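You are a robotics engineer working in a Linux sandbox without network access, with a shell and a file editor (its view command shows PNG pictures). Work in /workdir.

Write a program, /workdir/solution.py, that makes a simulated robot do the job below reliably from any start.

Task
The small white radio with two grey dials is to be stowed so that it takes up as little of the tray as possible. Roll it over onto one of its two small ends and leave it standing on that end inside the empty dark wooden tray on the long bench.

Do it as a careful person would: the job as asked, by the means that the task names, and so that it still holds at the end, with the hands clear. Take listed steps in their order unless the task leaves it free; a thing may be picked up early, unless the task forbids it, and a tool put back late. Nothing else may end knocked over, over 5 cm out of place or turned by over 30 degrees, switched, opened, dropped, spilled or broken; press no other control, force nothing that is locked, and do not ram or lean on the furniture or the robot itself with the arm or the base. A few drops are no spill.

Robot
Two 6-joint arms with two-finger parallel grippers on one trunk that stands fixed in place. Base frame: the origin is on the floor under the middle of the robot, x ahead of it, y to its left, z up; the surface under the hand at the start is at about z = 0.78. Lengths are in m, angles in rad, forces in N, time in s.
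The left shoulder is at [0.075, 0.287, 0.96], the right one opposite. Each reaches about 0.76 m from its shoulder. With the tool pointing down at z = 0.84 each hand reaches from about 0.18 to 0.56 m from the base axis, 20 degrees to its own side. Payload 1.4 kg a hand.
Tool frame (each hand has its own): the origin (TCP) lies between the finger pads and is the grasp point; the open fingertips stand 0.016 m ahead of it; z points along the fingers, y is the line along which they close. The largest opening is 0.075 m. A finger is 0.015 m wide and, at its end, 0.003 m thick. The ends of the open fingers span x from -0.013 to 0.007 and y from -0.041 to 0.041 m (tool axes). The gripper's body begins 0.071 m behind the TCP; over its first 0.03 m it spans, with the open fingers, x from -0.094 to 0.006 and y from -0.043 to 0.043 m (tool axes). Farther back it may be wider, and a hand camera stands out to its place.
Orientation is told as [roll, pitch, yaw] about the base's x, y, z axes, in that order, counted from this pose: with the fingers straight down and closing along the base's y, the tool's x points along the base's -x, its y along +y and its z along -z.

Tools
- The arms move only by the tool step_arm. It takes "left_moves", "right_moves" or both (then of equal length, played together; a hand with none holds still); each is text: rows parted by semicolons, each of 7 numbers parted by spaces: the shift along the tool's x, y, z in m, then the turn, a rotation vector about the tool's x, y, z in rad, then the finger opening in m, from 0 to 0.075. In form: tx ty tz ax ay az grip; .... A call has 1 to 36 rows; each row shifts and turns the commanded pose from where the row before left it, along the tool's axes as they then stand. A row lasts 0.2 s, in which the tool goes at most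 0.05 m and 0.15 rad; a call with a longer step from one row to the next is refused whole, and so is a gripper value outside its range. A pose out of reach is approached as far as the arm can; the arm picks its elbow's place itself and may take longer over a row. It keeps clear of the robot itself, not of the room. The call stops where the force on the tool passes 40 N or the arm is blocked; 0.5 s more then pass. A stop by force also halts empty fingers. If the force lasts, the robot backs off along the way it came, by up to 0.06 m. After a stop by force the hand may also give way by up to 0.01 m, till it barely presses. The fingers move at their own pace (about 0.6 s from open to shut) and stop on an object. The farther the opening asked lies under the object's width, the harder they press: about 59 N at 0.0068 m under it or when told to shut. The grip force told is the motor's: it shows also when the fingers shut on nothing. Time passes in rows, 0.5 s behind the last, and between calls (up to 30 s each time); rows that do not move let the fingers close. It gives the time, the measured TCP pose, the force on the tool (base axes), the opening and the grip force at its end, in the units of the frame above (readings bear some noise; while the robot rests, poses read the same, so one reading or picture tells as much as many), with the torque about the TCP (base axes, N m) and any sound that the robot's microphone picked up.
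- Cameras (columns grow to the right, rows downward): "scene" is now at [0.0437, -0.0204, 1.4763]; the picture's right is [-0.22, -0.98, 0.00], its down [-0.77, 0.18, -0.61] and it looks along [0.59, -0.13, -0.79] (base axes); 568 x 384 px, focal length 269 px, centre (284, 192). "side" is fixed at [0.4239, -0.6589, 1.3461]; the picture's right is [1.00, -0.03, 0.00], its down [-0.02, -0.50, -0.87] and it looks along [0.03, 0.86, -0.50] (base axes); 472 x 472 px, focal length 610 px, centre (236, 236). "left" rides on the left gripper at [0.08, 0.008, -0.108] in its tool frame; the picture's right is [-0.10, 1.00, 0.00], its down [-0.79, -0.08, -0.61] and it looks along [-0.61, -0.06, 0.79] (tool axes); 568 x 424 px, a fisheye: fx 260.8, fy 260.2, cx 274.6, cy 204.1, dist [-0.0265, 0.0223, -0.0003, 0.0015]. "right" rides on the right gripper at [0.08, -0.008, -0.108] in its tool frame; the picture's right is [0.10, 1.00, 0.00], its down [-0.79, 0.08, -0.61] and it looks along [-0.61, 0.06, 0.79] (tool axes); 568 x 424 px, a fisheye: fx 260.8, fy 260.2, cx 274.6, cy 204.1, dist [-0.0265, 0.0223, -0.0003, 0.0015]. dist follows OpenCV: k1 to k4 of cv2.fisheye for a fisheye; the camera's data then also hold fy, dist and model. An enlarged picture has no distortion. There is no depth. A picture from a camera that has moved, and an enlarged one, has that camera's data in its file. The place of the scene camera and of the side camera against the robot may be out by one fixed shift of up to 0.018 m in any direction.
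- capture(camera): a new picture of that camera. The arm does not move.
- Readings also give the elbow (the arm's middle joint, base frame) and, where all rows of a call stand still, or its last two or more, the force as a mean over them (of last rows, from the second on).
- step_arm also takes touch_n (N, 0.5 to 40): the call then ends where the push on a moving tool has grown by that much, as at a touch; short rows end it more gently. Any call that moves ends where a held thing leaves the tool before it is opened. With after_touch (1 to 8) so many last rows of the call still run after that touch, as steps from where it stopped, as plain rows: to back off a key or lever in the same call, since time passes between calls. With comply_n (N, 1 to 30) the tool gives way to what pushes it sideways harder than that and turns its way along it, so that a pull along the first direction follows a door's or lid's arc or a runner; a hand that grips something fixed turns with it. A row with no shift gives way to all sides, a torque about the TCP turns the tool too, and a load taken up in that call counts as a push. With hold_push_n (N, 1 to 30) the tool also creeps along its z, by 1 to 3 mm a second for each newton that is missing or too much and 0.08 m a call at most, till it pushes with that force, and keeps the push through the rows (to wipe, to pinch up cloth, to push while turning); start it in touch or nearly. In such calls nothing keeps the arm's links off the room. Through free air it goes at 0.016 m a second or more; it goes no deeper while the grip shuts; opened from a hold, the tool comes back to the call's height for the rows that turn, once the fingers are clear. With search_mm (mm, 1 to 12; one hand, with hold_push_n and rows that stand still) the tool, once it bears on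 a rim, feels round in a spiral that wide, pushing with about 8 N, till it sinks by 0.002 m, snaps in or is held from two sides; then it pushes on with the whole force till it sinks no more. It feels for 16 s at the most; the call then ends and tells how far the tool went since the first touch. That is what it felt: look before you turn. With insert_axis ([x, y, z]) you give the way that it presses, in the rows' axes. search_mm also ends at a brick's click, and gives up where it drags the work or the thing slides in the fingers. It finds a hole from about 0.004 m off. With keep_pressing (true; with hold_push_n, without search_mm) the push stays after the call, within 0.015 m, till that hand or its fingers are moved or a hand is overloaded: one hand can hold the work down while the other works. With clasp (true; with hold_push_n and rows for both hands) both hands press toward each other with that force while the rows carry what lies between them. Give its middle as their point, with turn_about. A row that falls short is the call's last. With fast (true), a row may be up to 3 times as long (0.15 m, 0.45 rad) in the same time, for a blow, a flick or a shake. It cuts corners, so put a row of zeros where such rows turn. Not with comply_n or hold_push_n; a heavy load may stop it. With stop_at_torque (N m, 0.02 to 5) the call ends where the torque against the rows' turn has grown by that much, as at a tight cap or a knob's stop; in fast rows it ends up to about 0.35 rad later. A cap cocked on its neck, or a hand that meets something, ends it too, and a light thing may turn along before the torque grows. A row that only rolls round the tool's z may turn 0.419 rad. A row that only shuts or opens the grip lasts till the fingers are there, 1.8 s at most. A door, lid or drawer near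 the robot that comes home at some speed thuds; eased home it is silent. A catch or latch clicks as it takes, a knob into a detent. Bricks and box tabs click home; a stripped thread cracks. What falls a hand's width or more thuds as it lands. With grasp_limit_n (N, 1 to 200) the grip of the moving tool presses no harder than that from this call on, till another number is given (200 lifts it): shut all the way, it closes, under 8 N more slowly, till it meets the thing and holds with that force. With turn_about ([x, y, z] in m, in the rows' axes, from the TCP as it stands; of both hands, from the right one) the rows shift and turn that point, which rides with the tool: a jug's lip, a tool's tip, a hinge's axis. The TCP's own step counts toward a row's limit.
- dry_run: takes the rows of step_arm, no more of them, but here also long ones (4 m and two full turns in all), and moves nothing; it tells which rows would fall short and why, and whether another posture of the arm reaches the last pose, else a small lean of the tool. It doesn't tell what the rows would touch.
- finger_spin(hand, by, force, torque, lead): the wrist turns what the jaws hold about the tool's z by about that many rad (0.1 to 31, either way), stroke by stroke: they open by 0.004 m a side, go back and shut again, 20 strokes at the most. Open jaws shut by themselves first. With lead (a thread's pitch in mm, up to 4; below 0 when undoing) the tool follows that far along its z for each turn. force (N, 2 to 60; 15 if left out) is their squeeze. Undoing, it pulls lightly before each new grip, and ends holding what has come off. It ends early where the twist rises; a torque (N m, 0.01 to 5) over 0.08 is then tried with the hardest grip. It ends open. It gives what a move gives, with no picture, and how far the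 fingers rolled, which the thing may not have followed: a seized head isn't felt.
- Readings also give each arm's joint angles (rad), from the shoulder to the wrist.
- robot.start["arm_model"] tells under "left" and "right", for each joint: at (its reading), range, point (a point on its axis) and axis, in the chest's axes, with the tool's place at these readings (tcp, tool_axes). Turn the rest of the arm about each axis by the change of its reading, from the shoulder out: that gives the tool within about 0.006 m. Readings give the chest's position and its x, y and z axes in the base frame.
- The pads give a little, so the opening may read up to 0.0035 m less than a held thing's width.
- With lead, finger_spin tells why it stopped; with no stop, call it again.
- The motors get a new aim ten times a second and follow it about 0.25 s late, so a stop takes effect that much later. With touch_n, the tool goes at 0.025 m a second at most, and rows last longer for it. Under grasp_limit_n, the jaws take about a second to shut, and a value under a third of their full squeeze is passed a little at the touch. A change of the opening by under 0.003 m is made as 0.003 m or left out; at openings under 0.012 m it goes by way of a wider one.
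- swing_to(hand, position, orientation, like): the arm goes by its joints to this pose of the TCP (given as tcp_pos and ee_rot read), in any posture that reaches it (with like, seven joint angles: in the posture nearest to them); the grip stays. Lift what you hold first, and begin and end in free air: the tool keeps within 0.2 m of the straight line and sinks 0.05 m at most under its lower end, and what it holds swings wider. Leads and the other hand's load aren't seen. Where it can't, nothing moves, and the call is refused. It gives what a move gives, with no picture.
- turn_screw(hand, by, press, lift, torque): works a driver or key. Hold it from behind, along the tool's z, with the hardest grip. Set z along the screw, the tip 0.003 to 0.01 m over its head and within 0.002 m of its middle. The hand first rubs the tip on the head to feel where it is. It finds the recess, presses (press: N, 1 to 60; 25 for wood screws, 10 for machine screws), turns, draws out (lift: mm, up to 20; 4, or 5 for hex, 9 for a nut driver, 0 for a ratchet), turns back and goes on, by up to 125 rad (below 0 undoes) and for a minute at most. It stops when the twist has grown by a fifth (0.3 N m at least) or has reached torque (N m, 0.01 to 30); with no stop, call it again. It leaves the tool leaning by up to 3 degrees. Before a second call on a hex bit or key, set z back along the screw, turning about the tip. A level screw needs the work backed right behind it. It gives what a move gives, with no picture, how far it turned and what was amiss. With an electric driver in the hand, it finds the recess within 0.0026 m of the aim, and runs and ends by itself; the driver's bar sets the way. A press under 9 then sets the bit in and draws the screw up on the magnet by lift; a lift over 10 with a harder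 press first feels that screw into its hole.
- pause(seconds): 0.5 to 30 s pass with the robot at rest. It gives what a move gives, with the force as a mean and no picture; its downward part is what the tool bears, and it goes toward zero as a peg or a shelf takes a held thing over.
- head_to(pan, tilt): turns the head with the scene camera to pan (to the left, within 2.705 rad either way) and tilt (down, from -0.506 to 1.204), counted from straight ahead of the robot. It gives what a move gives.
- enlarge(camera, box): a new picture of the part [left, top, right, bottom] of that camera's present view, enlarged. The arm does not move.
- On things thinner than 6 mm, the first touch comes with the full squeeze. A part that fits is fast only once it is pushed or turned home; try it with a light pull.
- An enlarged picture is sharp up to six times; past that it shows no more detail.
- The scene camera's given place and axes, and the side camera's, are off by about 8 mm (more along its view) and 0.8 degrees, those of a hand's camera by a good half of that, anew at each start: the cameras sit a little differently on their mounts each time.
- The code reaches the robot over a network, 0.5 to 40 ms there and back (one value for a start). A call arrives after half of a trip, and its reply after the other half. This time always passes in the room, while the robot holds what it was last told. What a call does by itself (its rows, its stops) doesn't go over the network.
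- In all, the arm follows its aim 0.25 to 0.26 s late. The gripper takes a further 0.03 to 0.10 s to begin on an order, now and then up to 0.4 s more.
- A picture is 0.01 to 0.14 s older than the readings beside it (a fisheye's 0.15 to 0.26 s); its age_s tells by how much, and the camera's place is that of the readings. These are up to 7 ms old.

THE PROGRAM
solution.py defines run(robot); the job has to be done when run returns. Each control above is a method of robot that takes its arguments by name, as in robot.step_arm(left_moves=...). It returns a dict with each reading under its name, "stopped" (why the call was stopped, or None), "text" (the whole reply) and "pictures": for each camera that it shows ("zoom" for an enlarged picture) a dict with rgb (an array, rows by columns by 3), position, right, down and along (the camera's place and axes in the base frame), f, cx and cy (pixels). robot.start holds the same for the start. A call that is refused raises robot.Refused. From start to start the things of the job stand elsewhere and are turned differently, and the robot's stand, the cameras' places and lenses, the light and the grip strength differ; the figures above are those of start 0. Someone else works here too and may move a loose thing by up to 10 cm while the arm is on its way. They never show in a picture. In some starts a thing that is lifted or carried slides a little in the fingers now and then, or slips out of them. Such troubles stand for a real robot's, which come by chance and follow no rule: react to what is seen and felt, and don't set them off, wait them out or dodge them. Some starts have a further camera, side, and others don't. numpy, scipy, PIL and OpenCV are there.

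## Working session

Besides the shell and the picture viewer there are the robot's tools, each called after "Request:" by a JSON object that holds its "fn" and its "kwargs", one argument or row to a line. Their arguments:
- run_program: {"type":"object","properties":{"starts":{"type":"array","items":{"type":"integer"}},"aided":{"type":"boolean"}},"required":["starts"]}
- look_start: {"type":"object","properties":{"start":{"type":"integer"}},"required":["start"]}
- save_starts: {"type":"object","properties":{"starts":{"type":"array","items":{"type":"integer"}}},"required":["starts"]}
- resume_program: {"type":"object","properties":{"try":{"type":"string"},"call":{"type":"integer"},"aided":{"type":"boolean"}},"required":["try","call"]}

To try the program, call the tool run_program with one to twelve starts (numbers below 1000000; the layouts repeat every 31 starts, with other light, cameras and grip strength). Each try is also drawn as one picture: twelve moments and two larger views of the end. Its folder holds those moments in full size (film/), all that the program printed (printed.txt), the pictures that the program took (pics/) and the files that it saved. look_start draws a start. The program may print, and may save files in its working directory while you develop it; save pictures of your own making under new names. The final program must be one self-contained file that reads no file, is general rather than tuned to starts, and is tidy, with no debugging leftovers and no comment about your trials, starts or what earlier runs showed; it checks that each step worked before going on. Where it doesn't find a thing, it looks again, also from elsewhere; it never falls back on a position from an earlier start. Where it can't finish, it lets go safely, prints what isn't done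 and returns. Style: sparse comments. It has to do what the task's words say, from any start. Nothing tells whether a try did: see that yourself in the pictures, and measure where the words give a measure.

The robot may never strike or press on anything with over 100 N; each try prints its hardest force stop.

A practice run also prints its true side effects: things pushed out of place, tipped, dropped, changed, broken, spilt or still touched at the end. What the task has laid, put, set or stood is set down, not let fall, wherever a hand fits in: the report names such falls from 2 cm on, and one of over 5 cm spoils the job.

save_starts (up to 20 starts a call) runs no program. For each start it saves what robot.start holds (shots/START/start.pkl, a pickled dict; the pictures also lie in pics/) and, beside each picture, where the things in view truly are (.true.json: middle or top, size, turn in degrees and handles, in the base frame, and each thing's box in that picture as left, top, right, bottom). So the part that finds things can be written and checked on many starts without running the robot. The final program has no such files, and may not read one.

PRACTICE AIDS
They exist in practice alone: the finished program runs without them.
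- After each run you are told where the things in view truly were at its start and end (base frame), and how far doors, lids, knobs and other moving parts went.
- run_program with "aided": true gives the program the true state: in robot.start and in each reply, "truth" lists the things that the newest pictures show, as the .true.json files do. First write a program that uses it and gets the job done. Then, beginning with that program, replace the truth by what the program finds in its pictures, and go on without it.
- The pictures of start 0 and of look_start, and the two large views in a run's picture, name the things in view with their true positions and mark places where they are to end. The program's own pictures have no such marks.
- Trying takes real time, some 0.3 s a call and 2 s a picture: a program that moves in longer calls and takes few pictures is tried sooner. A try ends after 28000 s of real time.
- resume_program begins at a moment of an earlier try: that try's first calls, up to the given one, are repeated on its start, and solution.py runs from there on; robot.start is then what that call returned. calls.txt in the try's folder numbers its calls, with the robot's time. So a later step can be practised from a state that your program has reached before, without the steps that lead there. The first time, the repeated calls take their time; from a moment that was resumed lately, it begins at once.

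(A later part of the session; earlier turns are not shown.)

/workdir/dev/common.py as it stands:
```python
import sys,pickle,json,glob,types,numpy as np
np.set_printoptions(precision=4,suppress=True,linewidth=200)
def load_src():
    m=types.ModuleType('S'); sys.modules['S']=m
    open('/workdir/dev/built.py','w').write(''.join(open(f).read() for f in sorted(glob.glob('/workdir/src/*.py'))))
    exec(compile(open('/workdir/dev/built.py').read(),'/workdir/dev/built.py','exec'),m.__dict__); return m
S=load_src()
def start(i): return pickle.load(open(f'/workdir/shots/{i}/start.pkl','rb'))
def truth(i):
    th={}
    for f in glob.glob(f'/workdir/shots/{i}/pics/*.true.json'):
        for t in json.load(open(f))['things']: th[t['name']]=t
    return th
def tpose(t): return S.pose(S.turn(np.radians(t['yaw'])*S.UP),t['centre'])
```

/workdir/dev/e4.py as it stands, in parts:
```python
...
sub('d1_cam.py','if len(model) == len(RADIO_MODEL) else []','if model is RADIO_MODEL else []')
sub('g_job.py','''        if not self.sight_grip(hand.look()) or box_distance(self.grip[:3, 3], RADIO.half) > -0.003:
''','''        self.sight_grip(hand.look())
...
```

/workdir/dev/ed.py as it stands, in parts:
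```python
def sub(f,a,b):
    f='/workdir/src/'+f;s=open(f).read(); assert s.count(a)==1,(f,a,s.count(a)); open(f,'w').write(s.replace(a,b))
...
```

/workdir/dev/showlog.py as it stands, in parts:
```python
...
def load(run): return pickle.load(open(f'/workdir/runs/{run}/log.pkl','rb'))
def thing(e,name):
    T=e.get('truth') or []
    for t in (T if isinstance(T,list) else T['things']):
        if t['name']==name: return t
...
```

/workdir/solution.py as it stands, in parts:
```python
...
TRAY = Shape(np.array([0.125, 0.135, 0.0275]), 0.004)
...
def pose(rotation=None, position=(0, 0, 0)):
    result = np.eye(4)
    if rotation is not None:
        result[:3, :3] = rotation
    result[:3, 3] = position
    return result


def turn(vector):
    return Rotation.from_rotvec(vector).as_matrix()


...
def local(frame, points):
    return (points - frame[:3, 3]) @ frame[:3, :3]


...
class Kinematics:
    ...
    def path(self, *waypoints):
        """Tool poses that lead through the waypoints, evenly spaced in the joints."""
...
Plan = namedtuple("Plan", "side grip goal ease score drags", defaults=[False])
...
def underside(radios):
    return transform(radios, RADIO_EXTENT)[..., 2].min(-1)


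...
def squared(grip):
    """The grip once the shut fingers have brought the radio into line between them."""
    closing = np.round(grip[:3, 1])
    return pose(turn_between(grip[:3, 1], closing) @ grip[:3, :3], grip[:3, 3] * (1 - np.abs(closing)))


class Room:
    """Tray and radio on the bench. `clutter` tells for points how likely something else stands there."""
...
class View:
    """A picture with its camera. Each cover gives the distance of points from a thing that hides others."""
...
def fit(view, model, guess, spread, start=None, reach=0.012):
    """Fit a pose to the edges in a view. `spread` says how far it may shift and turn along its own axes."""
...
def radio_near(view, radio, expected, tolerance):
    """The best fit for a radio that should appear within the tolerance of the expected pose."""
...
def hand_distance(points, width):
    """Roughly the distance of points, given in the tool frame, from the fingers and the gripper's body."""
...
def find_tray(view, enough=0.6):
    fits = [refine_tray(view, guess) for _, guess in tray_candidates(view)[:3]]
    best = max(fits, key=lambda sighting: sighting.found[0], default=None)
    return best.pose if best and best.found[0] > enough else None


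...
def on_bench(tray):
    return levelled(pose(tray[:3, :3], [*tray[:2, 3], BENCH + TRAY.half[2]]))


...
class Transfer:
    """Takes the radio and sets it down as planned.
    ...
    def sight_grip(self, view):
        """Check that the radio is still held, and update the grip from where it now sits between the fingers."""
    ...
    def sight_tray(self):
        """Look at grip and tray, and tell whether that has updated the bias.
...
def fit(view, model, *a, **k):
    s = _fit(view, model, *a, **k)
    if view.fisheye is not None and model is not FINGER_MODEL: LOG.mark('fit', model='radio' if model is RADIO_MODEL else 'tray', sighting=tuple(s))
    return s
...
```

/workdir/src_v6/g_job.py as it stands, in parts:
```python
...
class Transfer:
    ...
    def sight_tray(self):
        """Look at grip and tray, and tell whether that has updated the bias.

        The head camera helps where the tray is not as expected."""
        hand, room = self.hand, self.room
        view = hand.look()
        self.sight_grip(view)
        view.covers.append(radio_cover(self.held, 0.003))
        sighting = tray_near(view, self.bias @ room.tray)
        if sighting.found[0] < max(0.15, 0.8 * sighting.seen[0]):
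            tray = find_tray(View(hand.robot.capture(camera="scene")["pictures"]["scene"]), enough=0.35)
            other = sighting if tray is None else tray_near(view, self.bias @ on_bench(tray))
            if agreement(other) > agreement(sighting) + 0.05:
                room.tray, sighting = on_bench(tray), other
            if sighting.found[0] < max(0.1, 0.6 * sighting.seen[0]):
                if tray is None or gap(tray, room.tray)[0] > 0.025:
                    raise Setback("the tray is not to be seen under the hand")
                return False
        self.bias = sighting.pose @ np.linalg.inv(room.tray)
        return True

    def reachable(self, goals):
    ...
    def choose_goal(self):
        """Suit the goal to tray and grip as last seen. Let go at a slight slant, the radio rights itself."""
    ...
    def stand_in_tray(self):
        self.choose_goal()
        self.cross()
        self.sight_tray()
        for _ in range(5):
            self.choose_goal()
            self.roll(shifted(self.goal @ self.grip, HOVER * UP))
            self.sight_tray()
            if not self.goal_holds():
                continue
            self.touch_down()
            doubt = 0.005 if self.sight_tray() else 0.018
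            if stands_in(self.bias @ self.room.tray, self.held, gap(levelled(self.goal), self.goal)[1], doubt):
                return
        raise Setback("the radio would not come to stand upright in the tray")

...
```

```bash
cd /workdir && cp solution_046.py solution.py && cat runs/048_start132/pics/044_left.json | head -c 700; echo; cat dev/showlog.py; cat > dev/r132.py <<'E'
import sys,json,pickle; sys.path.insert(0,'/workdir'); sys.path.insert(0,'/workdir/dev')
import numpy as np, solution_046 as S
from PIL import Image
from scipy.spatial.transform import Rotation
np.set_printoptions(precision=4,suppress=True,linewidth=200)
D='/workdir/runs/048_start132/pics/'
def pic(n):
    j=json.load(open(D+n+'.json')); j['rgb']=np.array(Image.open(D+n+'.png').convert('RGB')); return j
s,L=pickle.load(open('/workdir/runs/049_start132/log.pkl','rb'))
tool0=S.pose(Rotation.from_euler('xyz',s['left_ee_rot']).as_matrix()@S.TOOL_DOWN,s['left_tcp_pos'])
p0=pic('000_left'); cam_in_tool=np.linalg.inv(tool0)@S.View(p0).pose
f=S.fit(S.View(p0),S.FINGER_MODEL,tool0,[0.005]*3+[1e-4]*3,reach=0.015)
slip=S.local(tool0,f.pose[:3,3])[1]*(f.found.min()>0.25); print('slip',slip)
class H:
    holding=True; width=0.06
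    def set(self,n):
        self.p=pic(n); self.tool=S.View(self.p).pose@np.linalg.inv(cam_in_tool)
    def look(self,*covers):
        tool=self.tool
        return S.View(self.p,lambda pts:S.hand_distance(S.local(tool,pts),0.06),*covers,correction=-slip*tool[:3,1])
tray=S.on_bench(S.find_tray(S.View(pic('005_scene')))); print('tray',tray[:3,3])
radio=S.pose(S.turn(np.radians(109)*S.UP),[0.518,-0.075,0.815])
h=H(); h.set('019_left')
room=S.Room(tray,radio,None)
t=S.Transfer(h,room,S.Plan('left',np.eye(4),np.eye(4),1,1))
sg=S.radio_near(h.look(),radio,radio,0.045); print(sg.seen,sg.found)
t.grip=S.squared(np.linalg.inv(sg.pose)@h.tool)
h.set('025_left'); t.sight_grip(h.look()); print('grip',t.grip[:3,3],np.degrees(np.arcsin(t.grip[0,2])))
for n in ('031','035','044','048','057','061','071','075','085','089','098'):
    h.set(n+'_left'); ok=t.sight_tray()
    rel=np.linalg.inv(t.bias@tray)@t.held
    print(n,ok,'tcp',h.tool[:3,3],'rel',rel[:3,3],'tilt',np.degrees(np.arccos(abs(rel[2,0]))).round(1),'under',round(S.underside(rel)+S.TRAY.half[2]-S.TRAY_FLOOR,4),'grip',t.grip[:3,3],np.degrees(np.arcsin(t.grip[0,2])).round(1),'bias',np.degrees(Rotation.from_matrix(t.bias[:3,:3]).as_rotvec()).round(1),(t.bias@tray-tray)[:3,3])
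E
python dev/r132.py
```

```text
{"position": [0.3376, 0.1928, 1.023], "right": [-0.9911, -0.0732, -0.1112], "down": [-0.0377, 0.9555, -0.2924], "along": [0.1276, -0.2856, -0.9498], "f": 260.8, "cx": 274.6, "cy": 204.1, "fy": 260.2, "dist": [-0.0265, 0.0223, -0.0003, 0.0015], "model": "fisheye", "age_s": 0.197}
from common import *
def load(run): return pickle.load(open(f'/workdir/runs/{run}/log.pkl','rb'))
def thing(e,name):
    T=e.get('truth') or []
    for t in (T if isinstance(T,list) else T['things']):
        if t['name']==name: return t
if __name__=='__main__':
    s,L=load(sys.argv[1]); side=sys.argv[2]
    for n,name,kw,e in L:
        if name=='mark': print('---',kw); continue
        if name in('capture','enlarge'):
            t=thing(e,'wooden desk tray'); print(n,name,kw.get('camera'),t and t['centre']); continue
        if side+'_tcp_pos' in e: print(n,name,e['time_s'],e[side+'_tcp_pos'],e[side+'_joint angles'],e[side+'_contact_force'],e[side+'_ft_torque'],e['stopped'] or '')
slip 0.005061615013038371
tray [0.3674 0.1587 0.8075]
[0.92   0.5417 1.    ] [0.7399 0.2917 0.741 ]
grip [ 0.0332 -0.0003  0.0076] -28.264760824283844
031 True tcp [0.3468 0.1659 0.9255] rel [-0.0093  0.0408  0.1169] tilt 86.4 under 0.0993 grip [ 0.033  -0.0002  0.0076] -28.5 bias [ 2.1  0.4 -2.8] [-0.0075  0.0237 -0.004 ]
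035 True tcp [0.3536 0.1624 0.9168] rel [0.0034 0.0201 0.0799] tilt 6.1 under 0.024 grip [0.035  0.     0.0097] -35.5 bias [ 0.5 -2.4 -0.8] [-0.0029  0.011  -0.0041]
044 True tcp [0.3558 0.1525 0.8954] rel [-0.0034  0.0247  0.0601] tilt 1.8 under 0.0072 grip [0.035  0.     0.0097] -35.4 bias [ 1.4 -2.4 -1.6] [-0.0056  0.0105 -0.0064]
048 True tcp [0.3446 0.1539 0.8993] rel [0.0102 0.0245 0.0634] tilt 5.7 under 0.0082 grip [ 0.0349 -0.0001  0.0097] -35.3 bias [-0.2 -2.1 -2.4] [-0.0046  0.0107 -0.0068]
057 True tcp [0.3528 0.1531 0.8948] rel [0.0006 0.0265 0.0591] tilt 2.9 under 0.0054 grip [ 0.035  -0.0001  0.0096] -35.4 bias [ 0.9 -2.5 -1.4] [-0.0049  0.0109 -0.0057]
061 True tcp [0.3465 0.1551 0.9012] rel [0.0082 0.0229 0.0654] tilt 5.0 under 0.0107 grip [ 0.035  -0.0001  0.0097] -35.3 bias [-0.2 -2.  -2.3] [-0.0046  0.0103 -0.0069]
071 True tcp [0.3529 0.1533 0.8949] rel [0.0005 0.026  0.0592] tilt 2.6 under 0.0057 grip [ 0.035  -0.0001  0.0097] -35.3 bias [ 0.9 -2.5 -1.4] [-0.005   0.0107 -0.0058]
075 True tcp [0.3467 0.1568 0.9035] rel [0.008  0.0217 0.0677] tilt 4.2 under 0.0134 grip [ 0.0349 -0.0002  0.0097] -35.3 bias [-0.2 -2.  -2.2] [-0.0045  0.0104 -0.0067]
085 True tcp [0.3528 0.1513 0.8946] rel [0.0017 0.0299 0.0594] tilt 1.6 under 0.0066 grip [ 0.0349 -0.0002  0.0097] -35.3 bias [ 0.3 -1.8 -1.8] [-0.0036  0.0118 -0.0066]
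089 True tcp [0.3492 0.1575 0.9017] rel [0.0074 0.0228 0.0653] tilt 4.4 under 0.0105 grip [ 0.0349 -0.0002  0.0097] -35.3 bias [-0.3 -2.  -2. ] [-0.0035  0.012  -0.0062]
098 True tcp [0.3538 0.1549 0.8943] rel [-0.0002  0.0247  0.0587] tilt 3.1 under 0.0049 grip [ 0.0349 -0.0002  0.0096] -35.3 bias [ 0.9 -2.4 -1.3] [-0.0052  0.011  -0.0059]
```

```bash
cd /workdir && cat > dev/w4.py <<'E'
from showlog import *
import glob
from scipy.spatial.transform import Rotation
rows=[]
for path in sorted(glob.glob('/workdir/runs/*/log.pkl')):
    run=path.split('/')[-2]
    if int(run[:3])<33: continue
    s,L=load(run); side=None; after=False; out=[]; truth=None
    for n,name,kw,e in L:
        if name=='mark' and 'side' in e: side=e['side']
        if name!='mark' and side and side+'_tcp_pos' in e:
            tool=S.pose(Rotation.from_euler('xyz',e[side+'_ee_rot']).as_matrix()@S.TOOL_DOWN,e[side+'_tcp_pos'])
        if name=='capture':
            t=thing(e,'battery radio'); truth=t and t['foot_top_z'][0]-0.784
        if name=='mark':
            if 'room_tray' in e: tray=e['room_tray']
            if kw=='/touch_down': after=True
            if kw in('withdraw','roll'): after=False
            if kw=='/sight_tray' and after:
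                rel=np.linalg.inv(e['bias']@tray)@tool@np.linalg.inv(e['grip'])
                out.append((round(1000*(S.underside(rel)+S.TRAY.half[2]-S.TRAY_FLOOR),1),round(float(np.degrees(np.arccos(abs(rel[2,0])))),1),None if truth is None else round(1000*truth,1))); after=False
    if out: rows.append((run,out))
first=np.array([o[0][0] for r,o in rows]); print(len(first),np.percentile(first,[0,5,25,50,75,95,100]))
for r,o in rows:
    if len(o)>1 or abs(o[0][0])>4: print(r,[(float(a),b,c) for a,b,c in o])
print([(float(o[0][0]),o[0][2]) for r,o in rows if o[0][2] is not None])
E
cd dev && python w4.py
```

```text
41 [-1.8 -1.4  0.1  0.5  2.4  4.8 15.7]
034_start3105 [(8.2, 0.2, 0.0), (3.7, 1.6, 0.0)]
036_start3105 [(4.8, 1.2, 0.0)]
042_start30 [(15.7, 0.5, 0.0), (13.4, 1.1, 0.0), (13.4, 1.0, 0.0), (13.8, 0.9, 0.0), (13.8, 1.3, 0.0), (2.3, 7.1, 0.0), (-2.0, 0.7, 0.0)]
[(0.2, 0.0), (8.2, 0.0), (0.5, 0.0), (0.3, 0.0), (-1.5, 0.0), (1.8, 0.0), (0.6, 0.0), (1.0, 0.0), (0.9, 0.0), (2.4, 0.0), (1.0, 0.0), (0.3, 0.0), (4.8, 0.0), (0.1, 0.0), (2.5, 0.0), (0.6, 0.0), (0.1, 0.0), (0.1, 0.0), (3.4, 0.0), (0.4, 0.0), (-1.2, 0.0), (3.9, 0.0), (0.5, 0.0), (15.7, 0.0), (0.2, 0.0), (1.8, 0.0), (-0.1, 0.0), (-1.4, 0.0), (-0.3, 0.0)]
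```

```bash
cd /workdir && python - <<'E'
import sys; sys.path.insert(0,'dev')
from ed import sub
sub('g_job.py','''        """Look at grip and tray, and tell whether that has updated the bias.

        The head camera helps where the tray is not as expected."""
''','''        """Update grip and bias. The head camera helps where the tray is not as expected."""
''')
sub('g_job.py','''                return False
        self.bias = sighting.pose @ np.linalg.inv(room.tray)
        return True
''','''                return
        self.bias = sighting.pose @ np.linalg.inv(room.tray)
''')
sub('g_job.py','''        for _ in range(5):
            self.choose_goal()
''','''        # Each touch-down aims lower by the gap last seen, so a small gap that stays is the camera's error.
        for doubt in (0.007, 0.012, 0.018, 0.018, 0.018):
            self.choose_goal()
''')
sub('g_job.py','''            doubt = 0.005 if self.sight_tray() else 0.018
''','''            self.sight_tray()
''')
E
./build.sh final && python dev/lint.py; awk 'length>120' solution.py; diff solution_046.py solution.py; cp solution.py solution_050.py; rm -rf src_v7; cp -r src src_v7
```

```text
1357 solution.py
attrs never read set()
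1211,1213c1211
<         """Look at grip and tray, and tell whether that has updated the bias.
< 
<         The head camera helps where the tray is not as expected."""
---
>         """Update grip and bias. The head camera helps where the tray is not as expected."""
1227c1225
<                 return False
---
>                 return
1229d1226
<         return True
1255c1252,1253
<         for _ in range(5):
---
>         # Each touch-down aims lower by the gap last seen, so a small gap that stays is the camera's error.
>         for doubt in (0.007, 0.012, 0.018, 0.018, 0.018):
1262c1260
<             doubt = 0.005 if self.sight_tray() else 0.018
---
>             self.sight_tray()
```

Request:
{"fn": "run_program", "kwargs": {
  "starts": [133,134,135,136,137,138,139,140,141,142,143,163],
  "aided": false
}}

```text
start 133: the program ran to its end; ended at 79 s after 42 calls; force stops 0; side effects: none; picture: runs/050_start133/film.png
truly, at the start (base frame, m): battery radio middle [0.575, -0.159, 0.815], turned -38.0 degrees; wooden desk tray middle [0.356, 0.184, 0.807], turned 72.0 degrees; postal scale tare key middle [0.502, -0.495, 0.81], slid to -0.0 (shut 0.0, open 0.002); postal scale middle [0.58, -0.44, 0.799], turned -90.0 degrees; battery radio volume dial middle [0.547, -0.141, 0.858], turned to -0.0 degrees (shut 0.0, open 240.0); visitor badge middle [0.51, -0.28, 0.78], turned -87.0 degrees; taxi receipt middle [0.52, 0.38, 0.781], its own corners [[0.48, 0.412, 0.78], [0.475, 0.356, 0.78], [0.56, 0.348, 0.78], [0.565, 0.405, 0.78]], 100% lying open
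truly, at the end (base frame, m): battery radio middle [0.358, 0.185, 0.859], turned -79.0 degrees; wooden desk tray middle [0.356, 0.184, 0.807], turned 72.0 degrees; battery radio volume dial middle [0.354, 0.229, 0.892], turned to 0.0 degrees (shut 0.0, open 240.0); battery radio tuning dial middle [0.354, 0.229, 0.826], turned to 0.0 degrees (shut 0.0, open 270.0); postal scale tare key middle [0.502, -0.495, 0.81], slid to -0.0 (shut 0.0, open 0.002); taxi receipt middle [0.52, 0.38, 0.781], its own corners [[0.48, 0.412, 0.78], [0.475, 0.356, 0.78], [0.56, 0.348, 0.78], [0.565, 0.405, 0.78]], 100% lying open; visitor badge middle [0.51, -0.28, 0.78], turned -87.0 degrees; postal scale middle [0.58, -0.44, 0.799], turned -90.0 degrees; top bench drawer near the plant middle [0.438, 0.33, 0.64], slid to 0.0 (shut 0.0, open 0.39)
truly, parts that move: postal scale tare key slides from 0 (shut) to 2 (open) mm: -0 at the start, -0 to -0 on the way, -0 at the end; battery radio volume dial turns from 0 (shut) to 240 (open) degrees: -0 at the start, -0 to -0 on the way, 0 at the end; top bench drawer near the plant slides from 0 (shut) to 390 (open) mm: 0 at the start, 0 to 0 on the way, 0 at the end; battery radio tuning dial turns from 0 (shut) to 270 (open) degrees: -0 at the start, -0 to -0 on the way, 0 at the end; label printer print key slides from 0 (shut) to 2 (open) mm: -0 at the start, -0 to -0 on the way, -0 at the end; label printer lid turns from 0 (shut) to 95 (open) degrees: -0 at the start, -0 to -0 on the way, -0 at the end; two-hole punch lever turns from 0 (shut) to 50 (open) degrees: -0 at the start, -0 to -0 on the way, -0 at the end; middle bench drawer near the plant slides from 0 (shut) to 390 (open) mm: 0 at the start, 0 to 0 on the way, 0 at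 the end
Done: the radio stands on its end inside the tray.

start 134: the program ran to its end; ended at 100 s after 53 calls; force stops 0; side effects: none; picture: runs/050_start134/film.png
truly, at the start (base frame, m): battery radio middle [0.547, -0.055, 0.815], turned 161.0 degrees; wooden desk tray middle [0.428, 0.194, 0.807], turned 91.0 degrees; battery radio tuning dial middle [0.517, -0.041, 0.858], turned to -0.0 degrees (shut 0.0, open 270.0); battery radio volume dial middle [0.579, -0.063, 0.858], turned to -0.0 degrees (shut 0.0, open 240.0); visitor badge middle [0.51, -0.28, 0.78], turned -87.0 degrees
truly, at the end (base frame, m): battery radio middle [0.427, 0.145, 0.859], turned 139.0 degrees; wooden desk tray middle [0.428, 0.194, 0.807], turned 91.0 degrees; battery radio tuning dial middle [0.417, 0.187, 0.892], turned to 0.0 degrees (shut 0.0, open 270.0); postal scale tare key middle [0.502, -0.495, 0.81], slid to -0.0 (shut 0.0, open 0.002); battery radio volume dial middle [0.417, 0.187, 0.826], turned to 0.0 degrees (shut 0.0, open 240.0); taxi receipt middle [0.52, 0.38, 0.781], its own corners [[0.48, 0.412, 0.78], [0.475, 0.355, 0.78], [0.56, 0.348, 0.78], [0.565, 0.405, 0.78]], 100% lying open; visitor badge middle [0.51, -0.28, 0.78], turned -87.0 degrees; postal scale middle [0.58, -0.44, 0.799], turned -90.0 degrees; top bench drawer near the plant middle [0.438, 0.33, 0.64], slid to 0.0 (shut 0.0, open 0.39)
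truly, parts that move: battery radio tuning dial turns from 0 (shut) to 270 (open) degrees: -0 at the start, -0 to -0 on the way, 0 at the end; battery radio volume dial turns from 0 (shut) to 240 (open) degrees: -0 at the start, -0 to -0 on the way, 0 at the end; top bench drawer near the plant slides from 0 (shut) to 390 (open) mm: 0 at the start, 0 to 0 on the way, 0 at the end; postal scale tare key slides from 0 (shut) to 2 (open) mm: -0 at the start, -0 to -0 on the way, -0 at the end; two-hole punch lever turns from 0 (shut) to 50 (open) degrees: -0 at the start, -0 to -0 on the way, -0 at the end; heavy stapler lever turns from 0 (shut) to 50 (open) degrees: -0 at the start, -0 to -0 on the way, -0 at the end; label printer print key slides from 0 (shut) to 2 (open) mm: -0 at the start, -0 to -0 on the way, -0 at the end; middle bench drawer near the plant slides from 0 (shut) to 390 (open) mm: 0 at the start, 0 to 0 on the way, 0 at the end
Setback: the radio is no longer where it was.
Done: the radio stands on its end inside the tray.

start 135: the program ran to its end; ended at 74 s after 39 calls; force stops 0; side effects: none; picture: runs/050_start135/film.png
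truly, at the start (base frame, m): battery radio middle [0.499, -0.034, 0.815], turned 172.0 degrees; wooden desk tray middle [0.401, 0.169, 0.807], turned 8.0 degrees; battery radio tuning dial middle [0.467, -0.026, 0.858], turned to 0.0 degrees (shut 0.0, open 270.0); battery radio volume dial middle [0.532, -0.036, 0.858], turned to 0.0 degrees (shut 0.0, open 240.0); visitor badge middle [0.51, -0.28, 0.78], turned -87.0 degrees; taxi receipt middle [0.52, 0.38, 0.781], its own corners [[0.48, 0.412, 0.78], [0.475, 0.355, 0.78], [0.56, 0.348, 0.78], [0.565, 0.405, 0.78]], 100% lying open; top bench drawer near the plant middle [0.438, 0.33, 0.64], slid to 0.0 (shut 0.0, open 0.39)
truly, at the end (base frame, m): battery radio middle [0.406, 0.126, 0.859], turned 99.0 degrees; wooden desk tray middle [0.401, 0.169, 0.807], turned 7.0 degrees; battery radio tuning dial middle [0.401, 0.17, 0.892], turned to 0.0 degrees (shut 0.0, open 270.0); postal scale tare key middle [0.502, -0.495, 0.81], slid to -0.0 (shut 0.0, open 0.002); battery radio volume dial middle [0.401, 0.17, 0.826], turned to 0.0 degrees (shut 0.0, open 240.0); taxi receipt middle [0.52, 0.38, 0.781], its own corners [[0.48, 0.412, 0.78], [0.475, 0.355, 0.78], [0.56, 0.348, 0.78], [0.565, 0.405, 0.78]], 100% lying open; visitor badge middle [0.51, -0.28, 0.78], turned -87.0 degrees; postal scale middle [0.58, -0.44, 0.799], turned -90.0 degrees; top bench drawer near the plant middle [0.438, 0.33, 0.64], slid to 0.0 (shut 0.0, open 0.39)
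truly, parts that move: battery radio tuning dial turns from 0 (shut) to 270 (open) degrees: 0 at the start, 0 to 0 on the way, 0 at the end; battery radio volume dial turns from 0 (shut) to 240 (open) degrees: 0 at the start, 0 to 0 on the way, 0 at the end; top bench drawer near the plant slides from 0 (shut) to 390 (open) mm: 0 at the start, 0 to 0 on the way, 0 at the end; postal scale tare key slides from 0 (shut) to 2 (open) mm: -0 at the start, -0 to -0 on the way, -0 at the end; heavy stapler lever turns from 0 (shut) to 50 (open) degrees: -0 at the start, -0 to -0 on the way, -0 at the end
Done: the radio stands on its end inside the tray.

start 136: the program ran to its end; ended at 105 s after 53 calls; force stops 0; side effects: none; picture: runs/050_start136/film.png
truly, at the start (base frame, m): battery radio middle [0.466, -0.134, 0.815], turned 145.0 degrees; wooden desk tray middle [0.332, 0.143, 0.807], turned 81.0 degrees; battery radio tuning dial middle [0.441, -0.112, 0.858], turned to 0.0 degrees (shut 0.0, open 270.0); postal scale tare key middle [0.452, -0.545, 0.81], slid to -0.0 (shut 0.0, open 0.002); battery radio volume dial middle [0.495, -0.15, 0.858], turned to 0.0 degrees (shut 0.0, open 240.0); visitor badge middle [0.46, -0.33, 0.78], turned -87.0 degrees; postal scale middle [0.53, -0.49, 0.799], turned -90.0 degrees; taxi receipt middle [0.47, 0.33, 0.781], its own corners [[0.43, 0.362, 0.78], [0.425, 0.306, 0.78], [0.51, 0.298, 0.78], [0.515, 0.355, 0.78]], 100% lying open
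truly, at the end (base frame, m): battery radio middle [0.362, 0.16, 0.859], turned -144.0 degrees; wooden desk tray middle [0.332, 0.143, 0.807], turned 81.0 degrees; postal scale tare key middle [0.452, -0.545, 0.81], slid to -0.0 (shut 0.0, open 0.002); visitor badge middle [0.46, -0.33, 0.78], turned -87.0 degrees; battery radio tuning dial middle [0.326, 0.136, 0.892], turned to 0.0 degrees (shut 0.0, open 270.0); taxi receipt middle [0.47, 0.33, 0.781], its own corners [[0.43, 0.362, 0.78], [0.425, 0.306, 0.78], [0.51, 0.298, 0.78], [0.515, 0.355, 0.78]], 100% lying open; postal scale middle [0.53, -0.49, 0.799], turned -90.0 degrees; battery radio volume dial middle [0.326, 0.136, 0.826], turned to 0.0 degrees (shut 0.0, open 240.0); plant leaf middle [0.15, 0.831, 0.917], turned to -0.1 degrees (shut -40.0, open 40.0)
truly, parts that move: battery radio tuning dial turns from 0 (shut) to 270 (open) degrees: 0 at the start, 0 to 0 on the way, 0 at the end; postal scale tare key slides from 0 (shut) to 2 (open) mm: -0 at the start, -0 to -0 on the way, -0 at the end; battery radio volume dial turns from 0 (shut) to 240 (open) degrees: 0 at the start, 0 to 0 on the way, 0 at the end; plant leaf turns from -40 (shut) to 40 (open) degrees: -0.1 at the start, -0.1 to -0.1 on the way, -0.1 at the end; heavy stapler lever turns from 0 (shut) to 50 (open) degrees: -0 at the start, -0 to -0 on the way, -0 at the end
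Setback: the radio is no longer where it was.
Done: the radio stands on its end inside the tray.

start 137: the program ran to its end; ended at 75 s after 40 calls; force stops 0; side effects: none; picture: runs/050_start137/film.png
truly, at the start (base frame, m): battery radio middle [0.478, -0.107, 0.815], turned 5.0 degrees; wooden desk tray middle [0.355, 0.194, 0.807], turned -153.0 degrees; battery radio volume dial middle [0.445, -0.113, 0.858], turned to 0.0 degrees (shut 0.0, open 240.0); battery radio tuning dial middle [0.511, -0.107, 0.858], turned to 0.0 degrees (shut 0.0, open 270.0); visitor badge middle [0.51, -0.23, 0.78], turned -87.0 degrees; postal scale tare key middle [0.502, -0.445, 0.81], slid to -0.0 (shut 0.0, open 0.002); postal scale middle [0.58, -0.39, 0.799], turned -90.0 degrees
truly, at the end (base frame, m): battery radio middle [0.369, 0.175, 0.859], turned -78.0 degrees; wooden desk tray middle [0.355, 0.194, 0.807], turned -153.0 degrees; battery radio volume dial middle [0.364, 0.218, 0.892], turned to 0.0 degrees (shut 0.0, open 240.0); battery radio tuning dial middle [0.364, 0.218, 0.826], turned to 0.0 degrees (shut 0.0, open 270.0); postal scale tare key middle [0.502, -0.445, 0.81], slid to -0.0 (shut 0.0, open 0.002); taxi receipt middle [0.52, 0.43, 0.781], its own corners [[0.48, 0.462, 0.78], [0.475, 0.406, 0.78], [0.56, 0.398, 0.78], [0.565, 0.455, 0.78]], 100% lying open; postal scale middle [0.58, -0.39, 0.799], turned -90.0 degrees; visitor badge middle [0.51, -0.23, 0.78], turned -87.0 degrees; top bench drawer near the plant middle [0.438, 0.38, 0.64], slid to 0.0 (shut 0.0, open 0.39)
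truly, parts that move: battery radio volume dial turns from 0 (shut) to 240 (open) degrees: 0 at the start, 0 to 0 on the way, 0 at the end; battery radio tuning dial turns from 0 (shut) to 270 (open) degrees: 0 at the start, 0 to 0 on the way, 0 at the end; postal scale tare key slides from 0 (shut) to 2 (open) mm: -0 at the start, -0 to -0 on the way, -0 at the end; top bench drawer near the plant slides from 0 (shut) to 390 (open) mm: 0 at the start, 0 to 0 on the way, 0 at the end; label printer print key slides from 0 (shut) to 2 (open) mm: -0 at the start, -0 to -0 on the way, -0 at the end
Done: the radio stands on its end inside the tray.

start 138: the program ran to its end; ended at 73 s after 41 calls; force stops 0; side effects: none; picture: runs/050_start138/film.png
truly, at the start (base frame, m): battery radio middle [0.537, -0.196, 0.815], turned -149.0 degrees; wooden desk tray middle [0.379, 0.111, 0.807], turned 176.0 degrees; battery radio tuning dial middle [0.507, -0.21, 0.858], turned to -0.0 degrees (shut 0.0, open 270.0); battery radio volume dial middle [0.564, -0.176, 0.858], turned to -0.0 degrees (shut 0.0, open 240.0); taxi receipt middle [0.52, 0.33, 0.781], its own corners [[0.48, 0.362, 0.78], [0.475, 0.306, 0.78], [0.56, 0.298, 0.78], [0.565, 0.355, 0.78]], 100% lying open; visitor badge middle [0.51, -0.33, 0.78], turned -87.0 degrees; top bench drawer near the plant middle [0.438, 0.28, 0.64], slid to 0.0 (shut 0.0, open 0.39); postal scale tare key middle [0.502, -0.545, 0.81], slid to -0.0 (shut 0.0, open 0.002); postal scale middle [0.58, -0.49, 0.799], turned -90.0 degrees
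truly, at the end (base frame, m): battery radio middle [0.378, 0.11, 0.859], turned 176.0 degrees; wooden desk tray middle [0.379, 0.111, 0.807], turned 176.0 degrees; postal scale tare key middle [0.502, -0.545, 0.81], slid to -0.0 (shut 0.0, open 0.002); battery radio tuning dial middle [0.335, 0.115, 0.892], turned to 0.0 degrees (shut 0.0, open 270.0); visitor badge middle [0.51, -0.33, 0.78], turned -87.0 degrees; taxi receipt middle [0.52, 0.33, 0.781], its own corners [[0.48, 0.362, 0.78], [0.475, 0.306, 0.78], [0.56, 0.298, 0.78], [0.565, 0.355, 0.78]], 100% lying open; battery radio volume dial middle [0.335, 0.115, 0.826], turned to 0.0 degrees (shut 0.0, open 240.0); postal scale middle [0.58, -0.49, 0.799], turned -90.0 degrees; top bench drawer near the plant middle [0.438, 0.28, 0.64], slid to 0.0 (shut 0.0, open 0.39)
truly, parts that move: battery radio tuning dial turns from 0 (shut) to 270 (open) degrees: -0 at the start, -0 to -0 on the way, 0 at the end; battery radio volume dial turns from 0 (shut) to 240 (open) degrees: -0 at the start, -0 to -0 on the way, 0 at the end; top bench drawer near the plant slides from 0 (shut) to 390 (open) mm: 0 at the start, 0 to 0 on the way, 0 at the end; postal scale tare key slides from 0 (shut) to 2 (open) mm: -0 at the start, -0 to -0 on the way, -0 at the end; plant leaf turns from -40 (shut) to 40 (open) degrees: -0.1 at the start, -0.1 to -0.1 on the way, -0.1 at the end; label printer print key slides from 0 (shut) to 2 (open) mm: -0 at the start, -0 to -0 on the way, -0 at the end; label printer lid turns from 0 (shut) to 95 (open) degrees: -0 at the start, -0 to -0 on the way, -0 at the end; middle bench drawer near the plant slides from 0 (shut) to 390 (open) mm: 0 at the start, 0 to 0 on the way, 0 at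 the end
Done: the radio stands on its end inside the tray.

start 139: the program ran to its end; ended at 80 s after 40 calls; force stops 0; side effects: none; picture: runs/050_start139/film.png
truly, at the start (base frame, m): battery radio middle [0.552, -0.102, 0.815], turned -174.0 degrees; wooden desk tray middle [0.371, 0.176, 0.807], turned 167.0 degrees; battery radio tuning dial middle [0.519, -0.102, 0.858], turned to -0.0 degrees (shut 0.0, open 270.0); battery radio volume dial middle [0.585, -0.095, 0.858], turned to -0.0 degrees (shut 0.0, open 240.0); visitor badge middle [0.51, -0.28, 0.78], turned -87.0 degrees; taxi receipt middle [0.52, 0.38, 0.781], its own corners [[0.48, 0.412, 0.78], [0.475, 0.356, 0.78], [0.56, 0.348, 0.78], [0.565, 0.405, 0.78]], 100% lying open
truly, at the end (base frame, m): battery radio middle [0.384, 0.187, 0.859], turned -128.0 degrees; wooden desk tray middle [0.371, 0.176, 0.807], turned 167.0 degrees; battery radio tuning dial middle [0.353, 0.156, 0.892], turned to 0.0 degrees (shut 0.0, open 270.0); postal scale tare key middle [0.502, -0.495, 0.81], slid to -0.0 (shut 0.0, open 0.002); battery radio volume dial middle [0.353, 0.156, 0.826], turned to 0.0 degrees (shut 0.0, open 240.0); taxi receipt middle [0.52, 0.38, 0.781], its own corners [[0.48, 0.412, 0.78], [0.475, 0.356, 0.78], [0.56, 0.348, 0.78], [0.565, 0.405, 0.78]], 100% lying open; visitor badge middle [0.51, -0.28, 0.78], turned -87.0 degrees; postal scale middle [0.58, -0.44, 0.799], turned -90.0 degrees; top bench drawer near the plant middle [0.438, 0.33, 0.64], slid to 0.0 (shut 0.0, open 0.39)
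truly, parts that move: battery radio tuning dial turns from 0 (shut) to 270 (open) degrees: -0 at the start, -0 to -0 on the way, 0 at the end; battery radio volume dial turns from 0 (shut) to 240 (open) degrees: -0 at the start, -0 to -0 on the way, 0 at the end; top bench drawer near the plant slides from 0 (shut) to 390 (open) mm: 0 at the start, 0 to 0 on the way, 0 at the end; postal scale tare key slides from 0 (shut) to 2 (open) mm: -0 at the start, -0 to -0 on the way, -0 at the end; label printer print key slides from 0 (shut) to 2 (open) mm: -0 at the start, -0 to -0 on the way, -0 at the end; middle bench drawer near the plant slides from 0 (shut) to 390 (open) mm: 0 at the start, 0 to 0 on the way, 0 at the end
Done: the radio stands on its end inside the tray.

start 140: the program ran to its end; ended at 72 s after 39 calls; force stops 0; side effects: none; picture: runs/050_start140/film.png
truly, at the start (base frame, m): battery radio middle [0.511, -0.185, 0.815], turned 118.0 degrees; wooden desk tray middle [0.392, 0.102, 0.807], turned 157.0 degrees; taxi receipt middle [0.52, 0.33, 0.781], its own corners [[0.48, 0.362, 0.78], [0.475, 0.306, 0.78], [0.56, 0.298, 0.78], [0.565, 0.355, 0.78]], 100% lying open; postal scale tare key middle [0.502, -0.545, 0.81], slid to -0.0 (shut 0.0, open 0.002); top bench drawer near the plant middle [0.438, 0.28, 0.64], slid to 0.0 (shut 0.0, open 0.39); visitor badge middle [0.51, -0.33, 0.78], turned -87.0 degrees; postal scale middle [0.58, -0.49, 0.799], turned -90.0 degrees; battery radio volume dial middle [0.529, -0.213, 0.858], turned to -0.0 degrees (shut 0.0, open 240.0)
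truly, at the end (base frame, m): battery radio middle [0.357, 0.142, 0.859], turned -83.0 degrees; wooden desk tray middle [0.392, 0.102, 0.807], turned 157.0 degrees; postal scale tare key middle [0.502, -0.545, 0.81], slid to -0.0 (shut 0.0, open 0.002); visitor badge middle [0.51, -0.33, 0.78], turned -87.0 degrees; taxi receipt middle [0.52, 0.33, 0.781], its own corners [[0.48, 0.362, 0.78], [0.475, 0.306, 0.78], [0.56, 0.298, 0.78], [0.565, 0.355, 0.78]], 100% lying open; battery radio tuning dial middle [0.381, 0.106, 0.892], turned to 0.0 degrees (shut 0.0, open 270.0); postal scale middle [0.58, -0.49, 0.799], turned -90.0 degrees; battery radio volume dial middle [0.381, 0.106, 0.826], turned to 0.0 degrees (shut 0.0, open 240.0); plant leaf middle [0.2, 0.831, 0.917], turned to -0.1 degrees (shut -40.0, open 40.0); top bench drawer near the plant middle [0.438, 0.28, 0.64], slid to 0.0 (shut 0.0, open 0.39)
truly, parts that move: postal scale tare key slides from 0 (shut) to 2 (open) mm: -0 at the start, -0 to -0 on the way, -0 at the end; top bench drawer near the plant slides from 0 (shut) to 390 (open) mm: 0 at the start, 0 to 0 on the way, 0 at the end; battery radio volume dial turns from 0 (shut) to 240 (open) degrees: -0 at the start, -0 to -0 on the way, 0 at the end; plant leaf turns from -40 (shut) to 40 (open) degrees: -0.1 at the start, -0.1 to -0.1 on the way, -0.1 at the end; battery radio tuning dial turns from 0 (shut) to 270 (open) degrees: -0 at the start, -0 to -0 on the way, 0 at the end; label printer print key slides from 0 (shut) to 2 (open) mm: -0 at the start, -0 to -0 on the way, -0 at the end; middle bench drawer near the plant slides from 0 (shut) to 390 (open) mm: 0 at the start, 0 to 0 on the way, 0 at the end
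Done: the radio stands on its end inside the tray.

start 141: the program ran to its end; ended at 75 s after 39 calls; force stops 0; side effects: none; picture: runs/050_start141/film.png
truly, at the start (base frame, m): battery radio middle [0.468, -0.14, 0.815], turned -1.0 degrees; wooden desk tray middle [0.383, 0.143, 0.807], turned -152.0 degrees; battery radio volume dial middle [0.435, -0.142, 0.858], turned to -0.0 degrees (shut 0.0, open 240.0); battery radio tuning dial middle [0.501, -0.144, 0.858], turned to -0.0 degrees (shut 0.0, open 270.0); visitor badge middle [0.51, -0.28, 0.78], turned -87.0 degrees
truly, at the end (base frame, m): battery radio middle [0.392, 0.124, 0.859], turned -93.0 degrees; wooden desk tray middle [0.383, 0.143, 0.807], turned -152.0 degrees; battery radio volume dial middle [0.388, 0.167, 0.892], turned to 0.0 degrees (shut 0.0, open 240.0); postal scale tare key middle [0.502, -0.495, 0.81], slid to -0.0 (shut 0.0, open 0.002); battery radio tuning dial middle [0.388, 0.167, 0.826], turned to 0.0 degrees (shut 0.0, open 270.0); taxi receipt middle [0.52, 0.38, 0.781], its own corners [[0.48, 0.412, 0.78], [0.475, 0.356, 0.78], [0.56, 0.348, 0.78], [0.565, 0.405, 0.78]], 100% lying open; visitor badge middle [0.51, -0.28, 0.78], turned -87.0 degrees; postal scale middle [0.58, -0.44, 0.799], turned -90.0 degrees; top bench drawer near the plant middle [0.438, 0.33, 0.64], slid to 0.0 (shut 0.0, open 0.39)
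truly, parts that move: battery radio volume dial turns from 0 (shut) to 240 (open) degrees: -0 at the start, -0 to -0 on the way, 0 at the end; battery radio tuning dial turns from 0 (shut) to 270 (open) degrees: -0 at the start, -0 to -0 on the way, 0 at the end; top bench drawer near the plant slides from 0 (shut) to 390 (open) mm: 0 at the start, 0 to 0 on the way, 0 at the end; postal scale tare key slides from 0 (shut) to 2 (open) mm: -0 at the start, -0 to -0 on the way, -0 at the end
Done: the radio stands on its end inside the tray.

start 142: the program ran to its end; ended at 80 s after 39 calls; force stops 0; side effects: none; picture: runs/050_start142/film.png
truly, at the start (base frame, m): battery radio middle [0.484, -0.126, 0.815], turned 90.0 degrees; wooden desk tray middle [0.37, 0.179, 0.807], turned -108.0 degrees; battery radio volume dial middle [0.487, -0.159, 0.858], turned to 0.0 degrees (shut 0.0, open 240.0); battery radio tuning dial middle [0.487, -0.093, 0.858], turned to 0.0 degrees (shut 0.0, open 270.0); visitor badge middle [0.51, -0.28, 0.78], turned -87.0 degrees
truly, at the end (base frame, m): battery radio middle [0.331, 0.136, 0.859], turned 83.0 degrees; wooden desk tray middle [0.37, 0.179, 0.807], turned -108.0 degrees; postal scale tare key middle [0.502, -0.495, 0.81], slid to -0.0 (shut 0.0, open 0.002); taxi receipt middle [0.52, 0.38, 0.781], its own corners [[0.48, 0.412, 0.78], [0.475, 0.356, 0.78], [0.56, 0.348, 0.78], [0.565, 0.405, 0.78]], 100% lying open; battery radio volume dial middle [0.35, 0.096, 0.892], turned to 0.0 degrees (shut 0.0, open 240.0); visitor badge middle [0.51, -0.28, 0.78], turned -87.0 degrees; postal scale middle [0.58, -0.44, 0.799], turned -90.0 degrees; battery radio tuning dial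 middle [0.35, 0.096, 0.826], turned to 0.0 degrees (shut 0.0, open 270.0); top bench drawer near the plant middle [0.438, 0.33, 0.64], slid to 0.0 (shut 0.0, open 0.39)
truly, parts that move: battery radio volume dial turns from 0 (shut) to 240 (open) degrees: 0 at the start, 0 to 0 on the way, 0 at the end; battery radio tuning dial turns from 0 (shut) to 270 (open) degrees: 0 at the start, 0 to 0 on the way, 0 at the end; top bench drawer near the plant slides from 0 (shut) to 390 (open) mm: 0 at the start, 0 to 0 on the way, 0 at the end; postal scale tare key slides from 0 (shut) to 2 (open) mm: -0 at the start, -0 to -0 on the way, -0 at the end; label printer print key slides from 0 (shut) to 2 (open) mm: -0 at the start, -0 to -0 on the way, -0 at the end
Done: the radio stands on its end inside the tray.

start 143: the program ran to its end; ended at 103 s after 60 calls; force stops 0; side effects: none; picture: runs/050_start143/film.png
truly, at the start (base frame, m): battery radio middle [0.542, -0.13, 0.815], turned 148.0 degrees; wooden desk tray middle [0.385, 0.125, 0.807], turned -18.0 degrees; postal scale tare key middle [0.502, -0.495, 0.81], slid to -0.0 (shut 0.0, open 0.002); taxi receipt middle [0.52, 0.38, 0.781], its own corners [[0.48, 0.412, 0.78], [0.475, 0.355, 0.78], [0.56, 0.348, 0.78], [0.565, 0.405, 0.78]], 100% lying open; postal scale middle [0.58, -0.44, 0.799], turned -90.0 degrees; top bench drawer near the plant middle [0.438, 0.33, 0.64], slid to 0.0 (shut 0.0, open 0.39); visitor badge middle [0.51, -0.28, 0.78], turned -87.0 degrees
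truly, at the end (base frame, m): battery radio middle [0.346, 0.161, 0.859], turned -97.0 degrees; wooden desk tray middle [0.385, 0.125, 0.807], turned -18.0 degrees; postal scale tare key middle [0.502, -0.495, 0.81], slid to -0.0 (shut 0.0, open 0.002); battery radio tuning dial middle [0.37, 0.124, 0.892], turned to 0.0 degrees (shut 0.0, open 270.0); taxi receipt middle [0.52, 0.38, 0.781], its own corners [[0.48, 0.412, 0.78], [0.475, 0.355, 0.78], [0.56, 0.348, 0.78], [0.565, 0.405, 0.78]], 100% lying open; battery radio volume dial middle [0.37, 0.124, 0.826], turned to 0.0 degrees (shut 0.0, open 240.0); visitor badge middle [0.51, -0.28, 0.78], turned -87.0 degrees; postal scale middle [0.58, -0.44, 0.799], turned -90.0 degrees; top bench drawer near the plant middle [0.438, 0.33, 0.64], slid to 0.0 (shut 0.0, open 0.39)
truly, parts that move: postal scale tare key slides from 0 (shut) to 2 (open) mm: -0 at the start, -0 to -0 on the way, -0 at the end; top bench drawer near the plant slides from 0 (shut) to 390 (open) mm: 0 at the start, 0 to 0 on the way, 0 at the end; battery radio tuning dial turns from 0 (shut) to 270 (open) degrees: -0 at the start, -0 to -0 on the way, 0 at the end; battery radio volume dial turns from 0 (shut) to 240 (open) degrees: -0 at the start, -0 to -0 on the way, 0 at the end; label printer print key slides from 0 (shut) to 2 (open) mm: -0 at the start, -0 to -0 on the way, -0 at the end; label printer lid turns from 0 (shut) to 95 (open) degrees: -0 at the start, -0 to -0 on the way, -0 at the end; two-hole punch lever turns from 0 (shut) to 50 (open) degrees: -0 at the start, -0 to -0 on the way, -0 at the end; middle bench drawer near the plant slides from 0 (shut) to 390 (open) mm: 0 at the start, 0 to 0 on the way, 0 at the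 end
Setback: the right arm stopped: stopped in row 7 (right hand): the held thing left the tool; the commanded pose is now the measured one.
Done: the radio stands on its end inside the tray.

start 163: the program ran to its end; ended at 134 s after 73 calls; force stops 0; side effects: none; picture: runs/050_start163/film.png
truly, at the start (base frame, m): battery radio middle [0.518, -0.075, 0.815], turned 109.0 degrees; wooden desk tray middle [0.36, 0.172, 0.807], turned 172.0 degrees; postal scale tare key middle [0.502, -0.495, 0.81], slid to -0.0 (shut 0.0, open 0.002); battery radio tuning dial middle [0.51, -0.043, 0.858], turned to 0.0 degrees (shut 0.0, open 270.0); battery radio volume dial middle [0.532, -0.105, 0.858], turned to 0.0 degrees (shut 0.0, open 240.0); visitor badge middle [0.51, -0.28, 0.78], turned -87.0 degrees; postal scale middle [0.58, -0.44, 0.799], turned -90.0 degrees
truly, at the end (base frame, m): battery radio middle [0.349, 0.12, 0.859], turned 128.0 degrees; wooden desk tray middle [0.36, 0.172, 0.807], turned 172.0 degrees; battery radio tuning dial middle [0.345, 0.164, 0.892], turned to 0.0 degrees (shut 0.0, open 270.0); postal scale tare key middle [0.502, -0.495, 0.81], slid to -0.0 (shut 0.0, open 0.002); battery radio volume dial middle [0.345, 0.164, 0.826], turned to 0.0 degrees (shut 0.0, open 240.0); taxi receipt middle [0.52, 0.38, 0.781], its own corners [[0.48, 0.412, 0.78], [0.475, 0.356, 0.78], [0.56, 0.348, 0.78], [0.565, 0.405, 0.78]], 100% lying open; visitor badge middle [0.51, -0.28, 0.78], turned -87.0 degrees; postal scale middle [0.58, -0.44, 0.799], turned -90.0 degrees; top bench drawer near the plant middle [0.438, 0.33, 0.64], slid to 0.0 (shut 0.0, open 0.39)
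truly, parts that move: postal scale tare key slides from 0 (shut) to 2 (open) mm: -0 at the start, -0 to -0 on the way, -0 at the end; battery radio tuning dial turns from 0 (shut) to 270 (open) degrees: 0 at the start, 0 to 0 on the way, 0 at the end; battery radio volume dial turns from 0 (shut) to 240 (open) degrees: 0 at the start, 0 to 0 on the way, 0 at the end; top bench drawer near the plant slides from 0 (shut) to 390 (open) mm: 0 at the start, 0 to 0 on the way, 0 at the end; heavy stapler lever turns from 0 (shut) to 50 (open) degrees: -0 at the start, -0 to -0 on the way, -0 at the end; two-hole punch lever turns from 0 (shut) to 50 (open) degrees: -0 at the start, -0 to -0 on the way, -0 at the end
Setback: the radio is no longer where it was.
Setback: the left arm stopped: stopped in row 6 (left hand): the held thing left the tool; the commanded pose is now the measured one.
Done: the radio stands on its end inside the tray.
```

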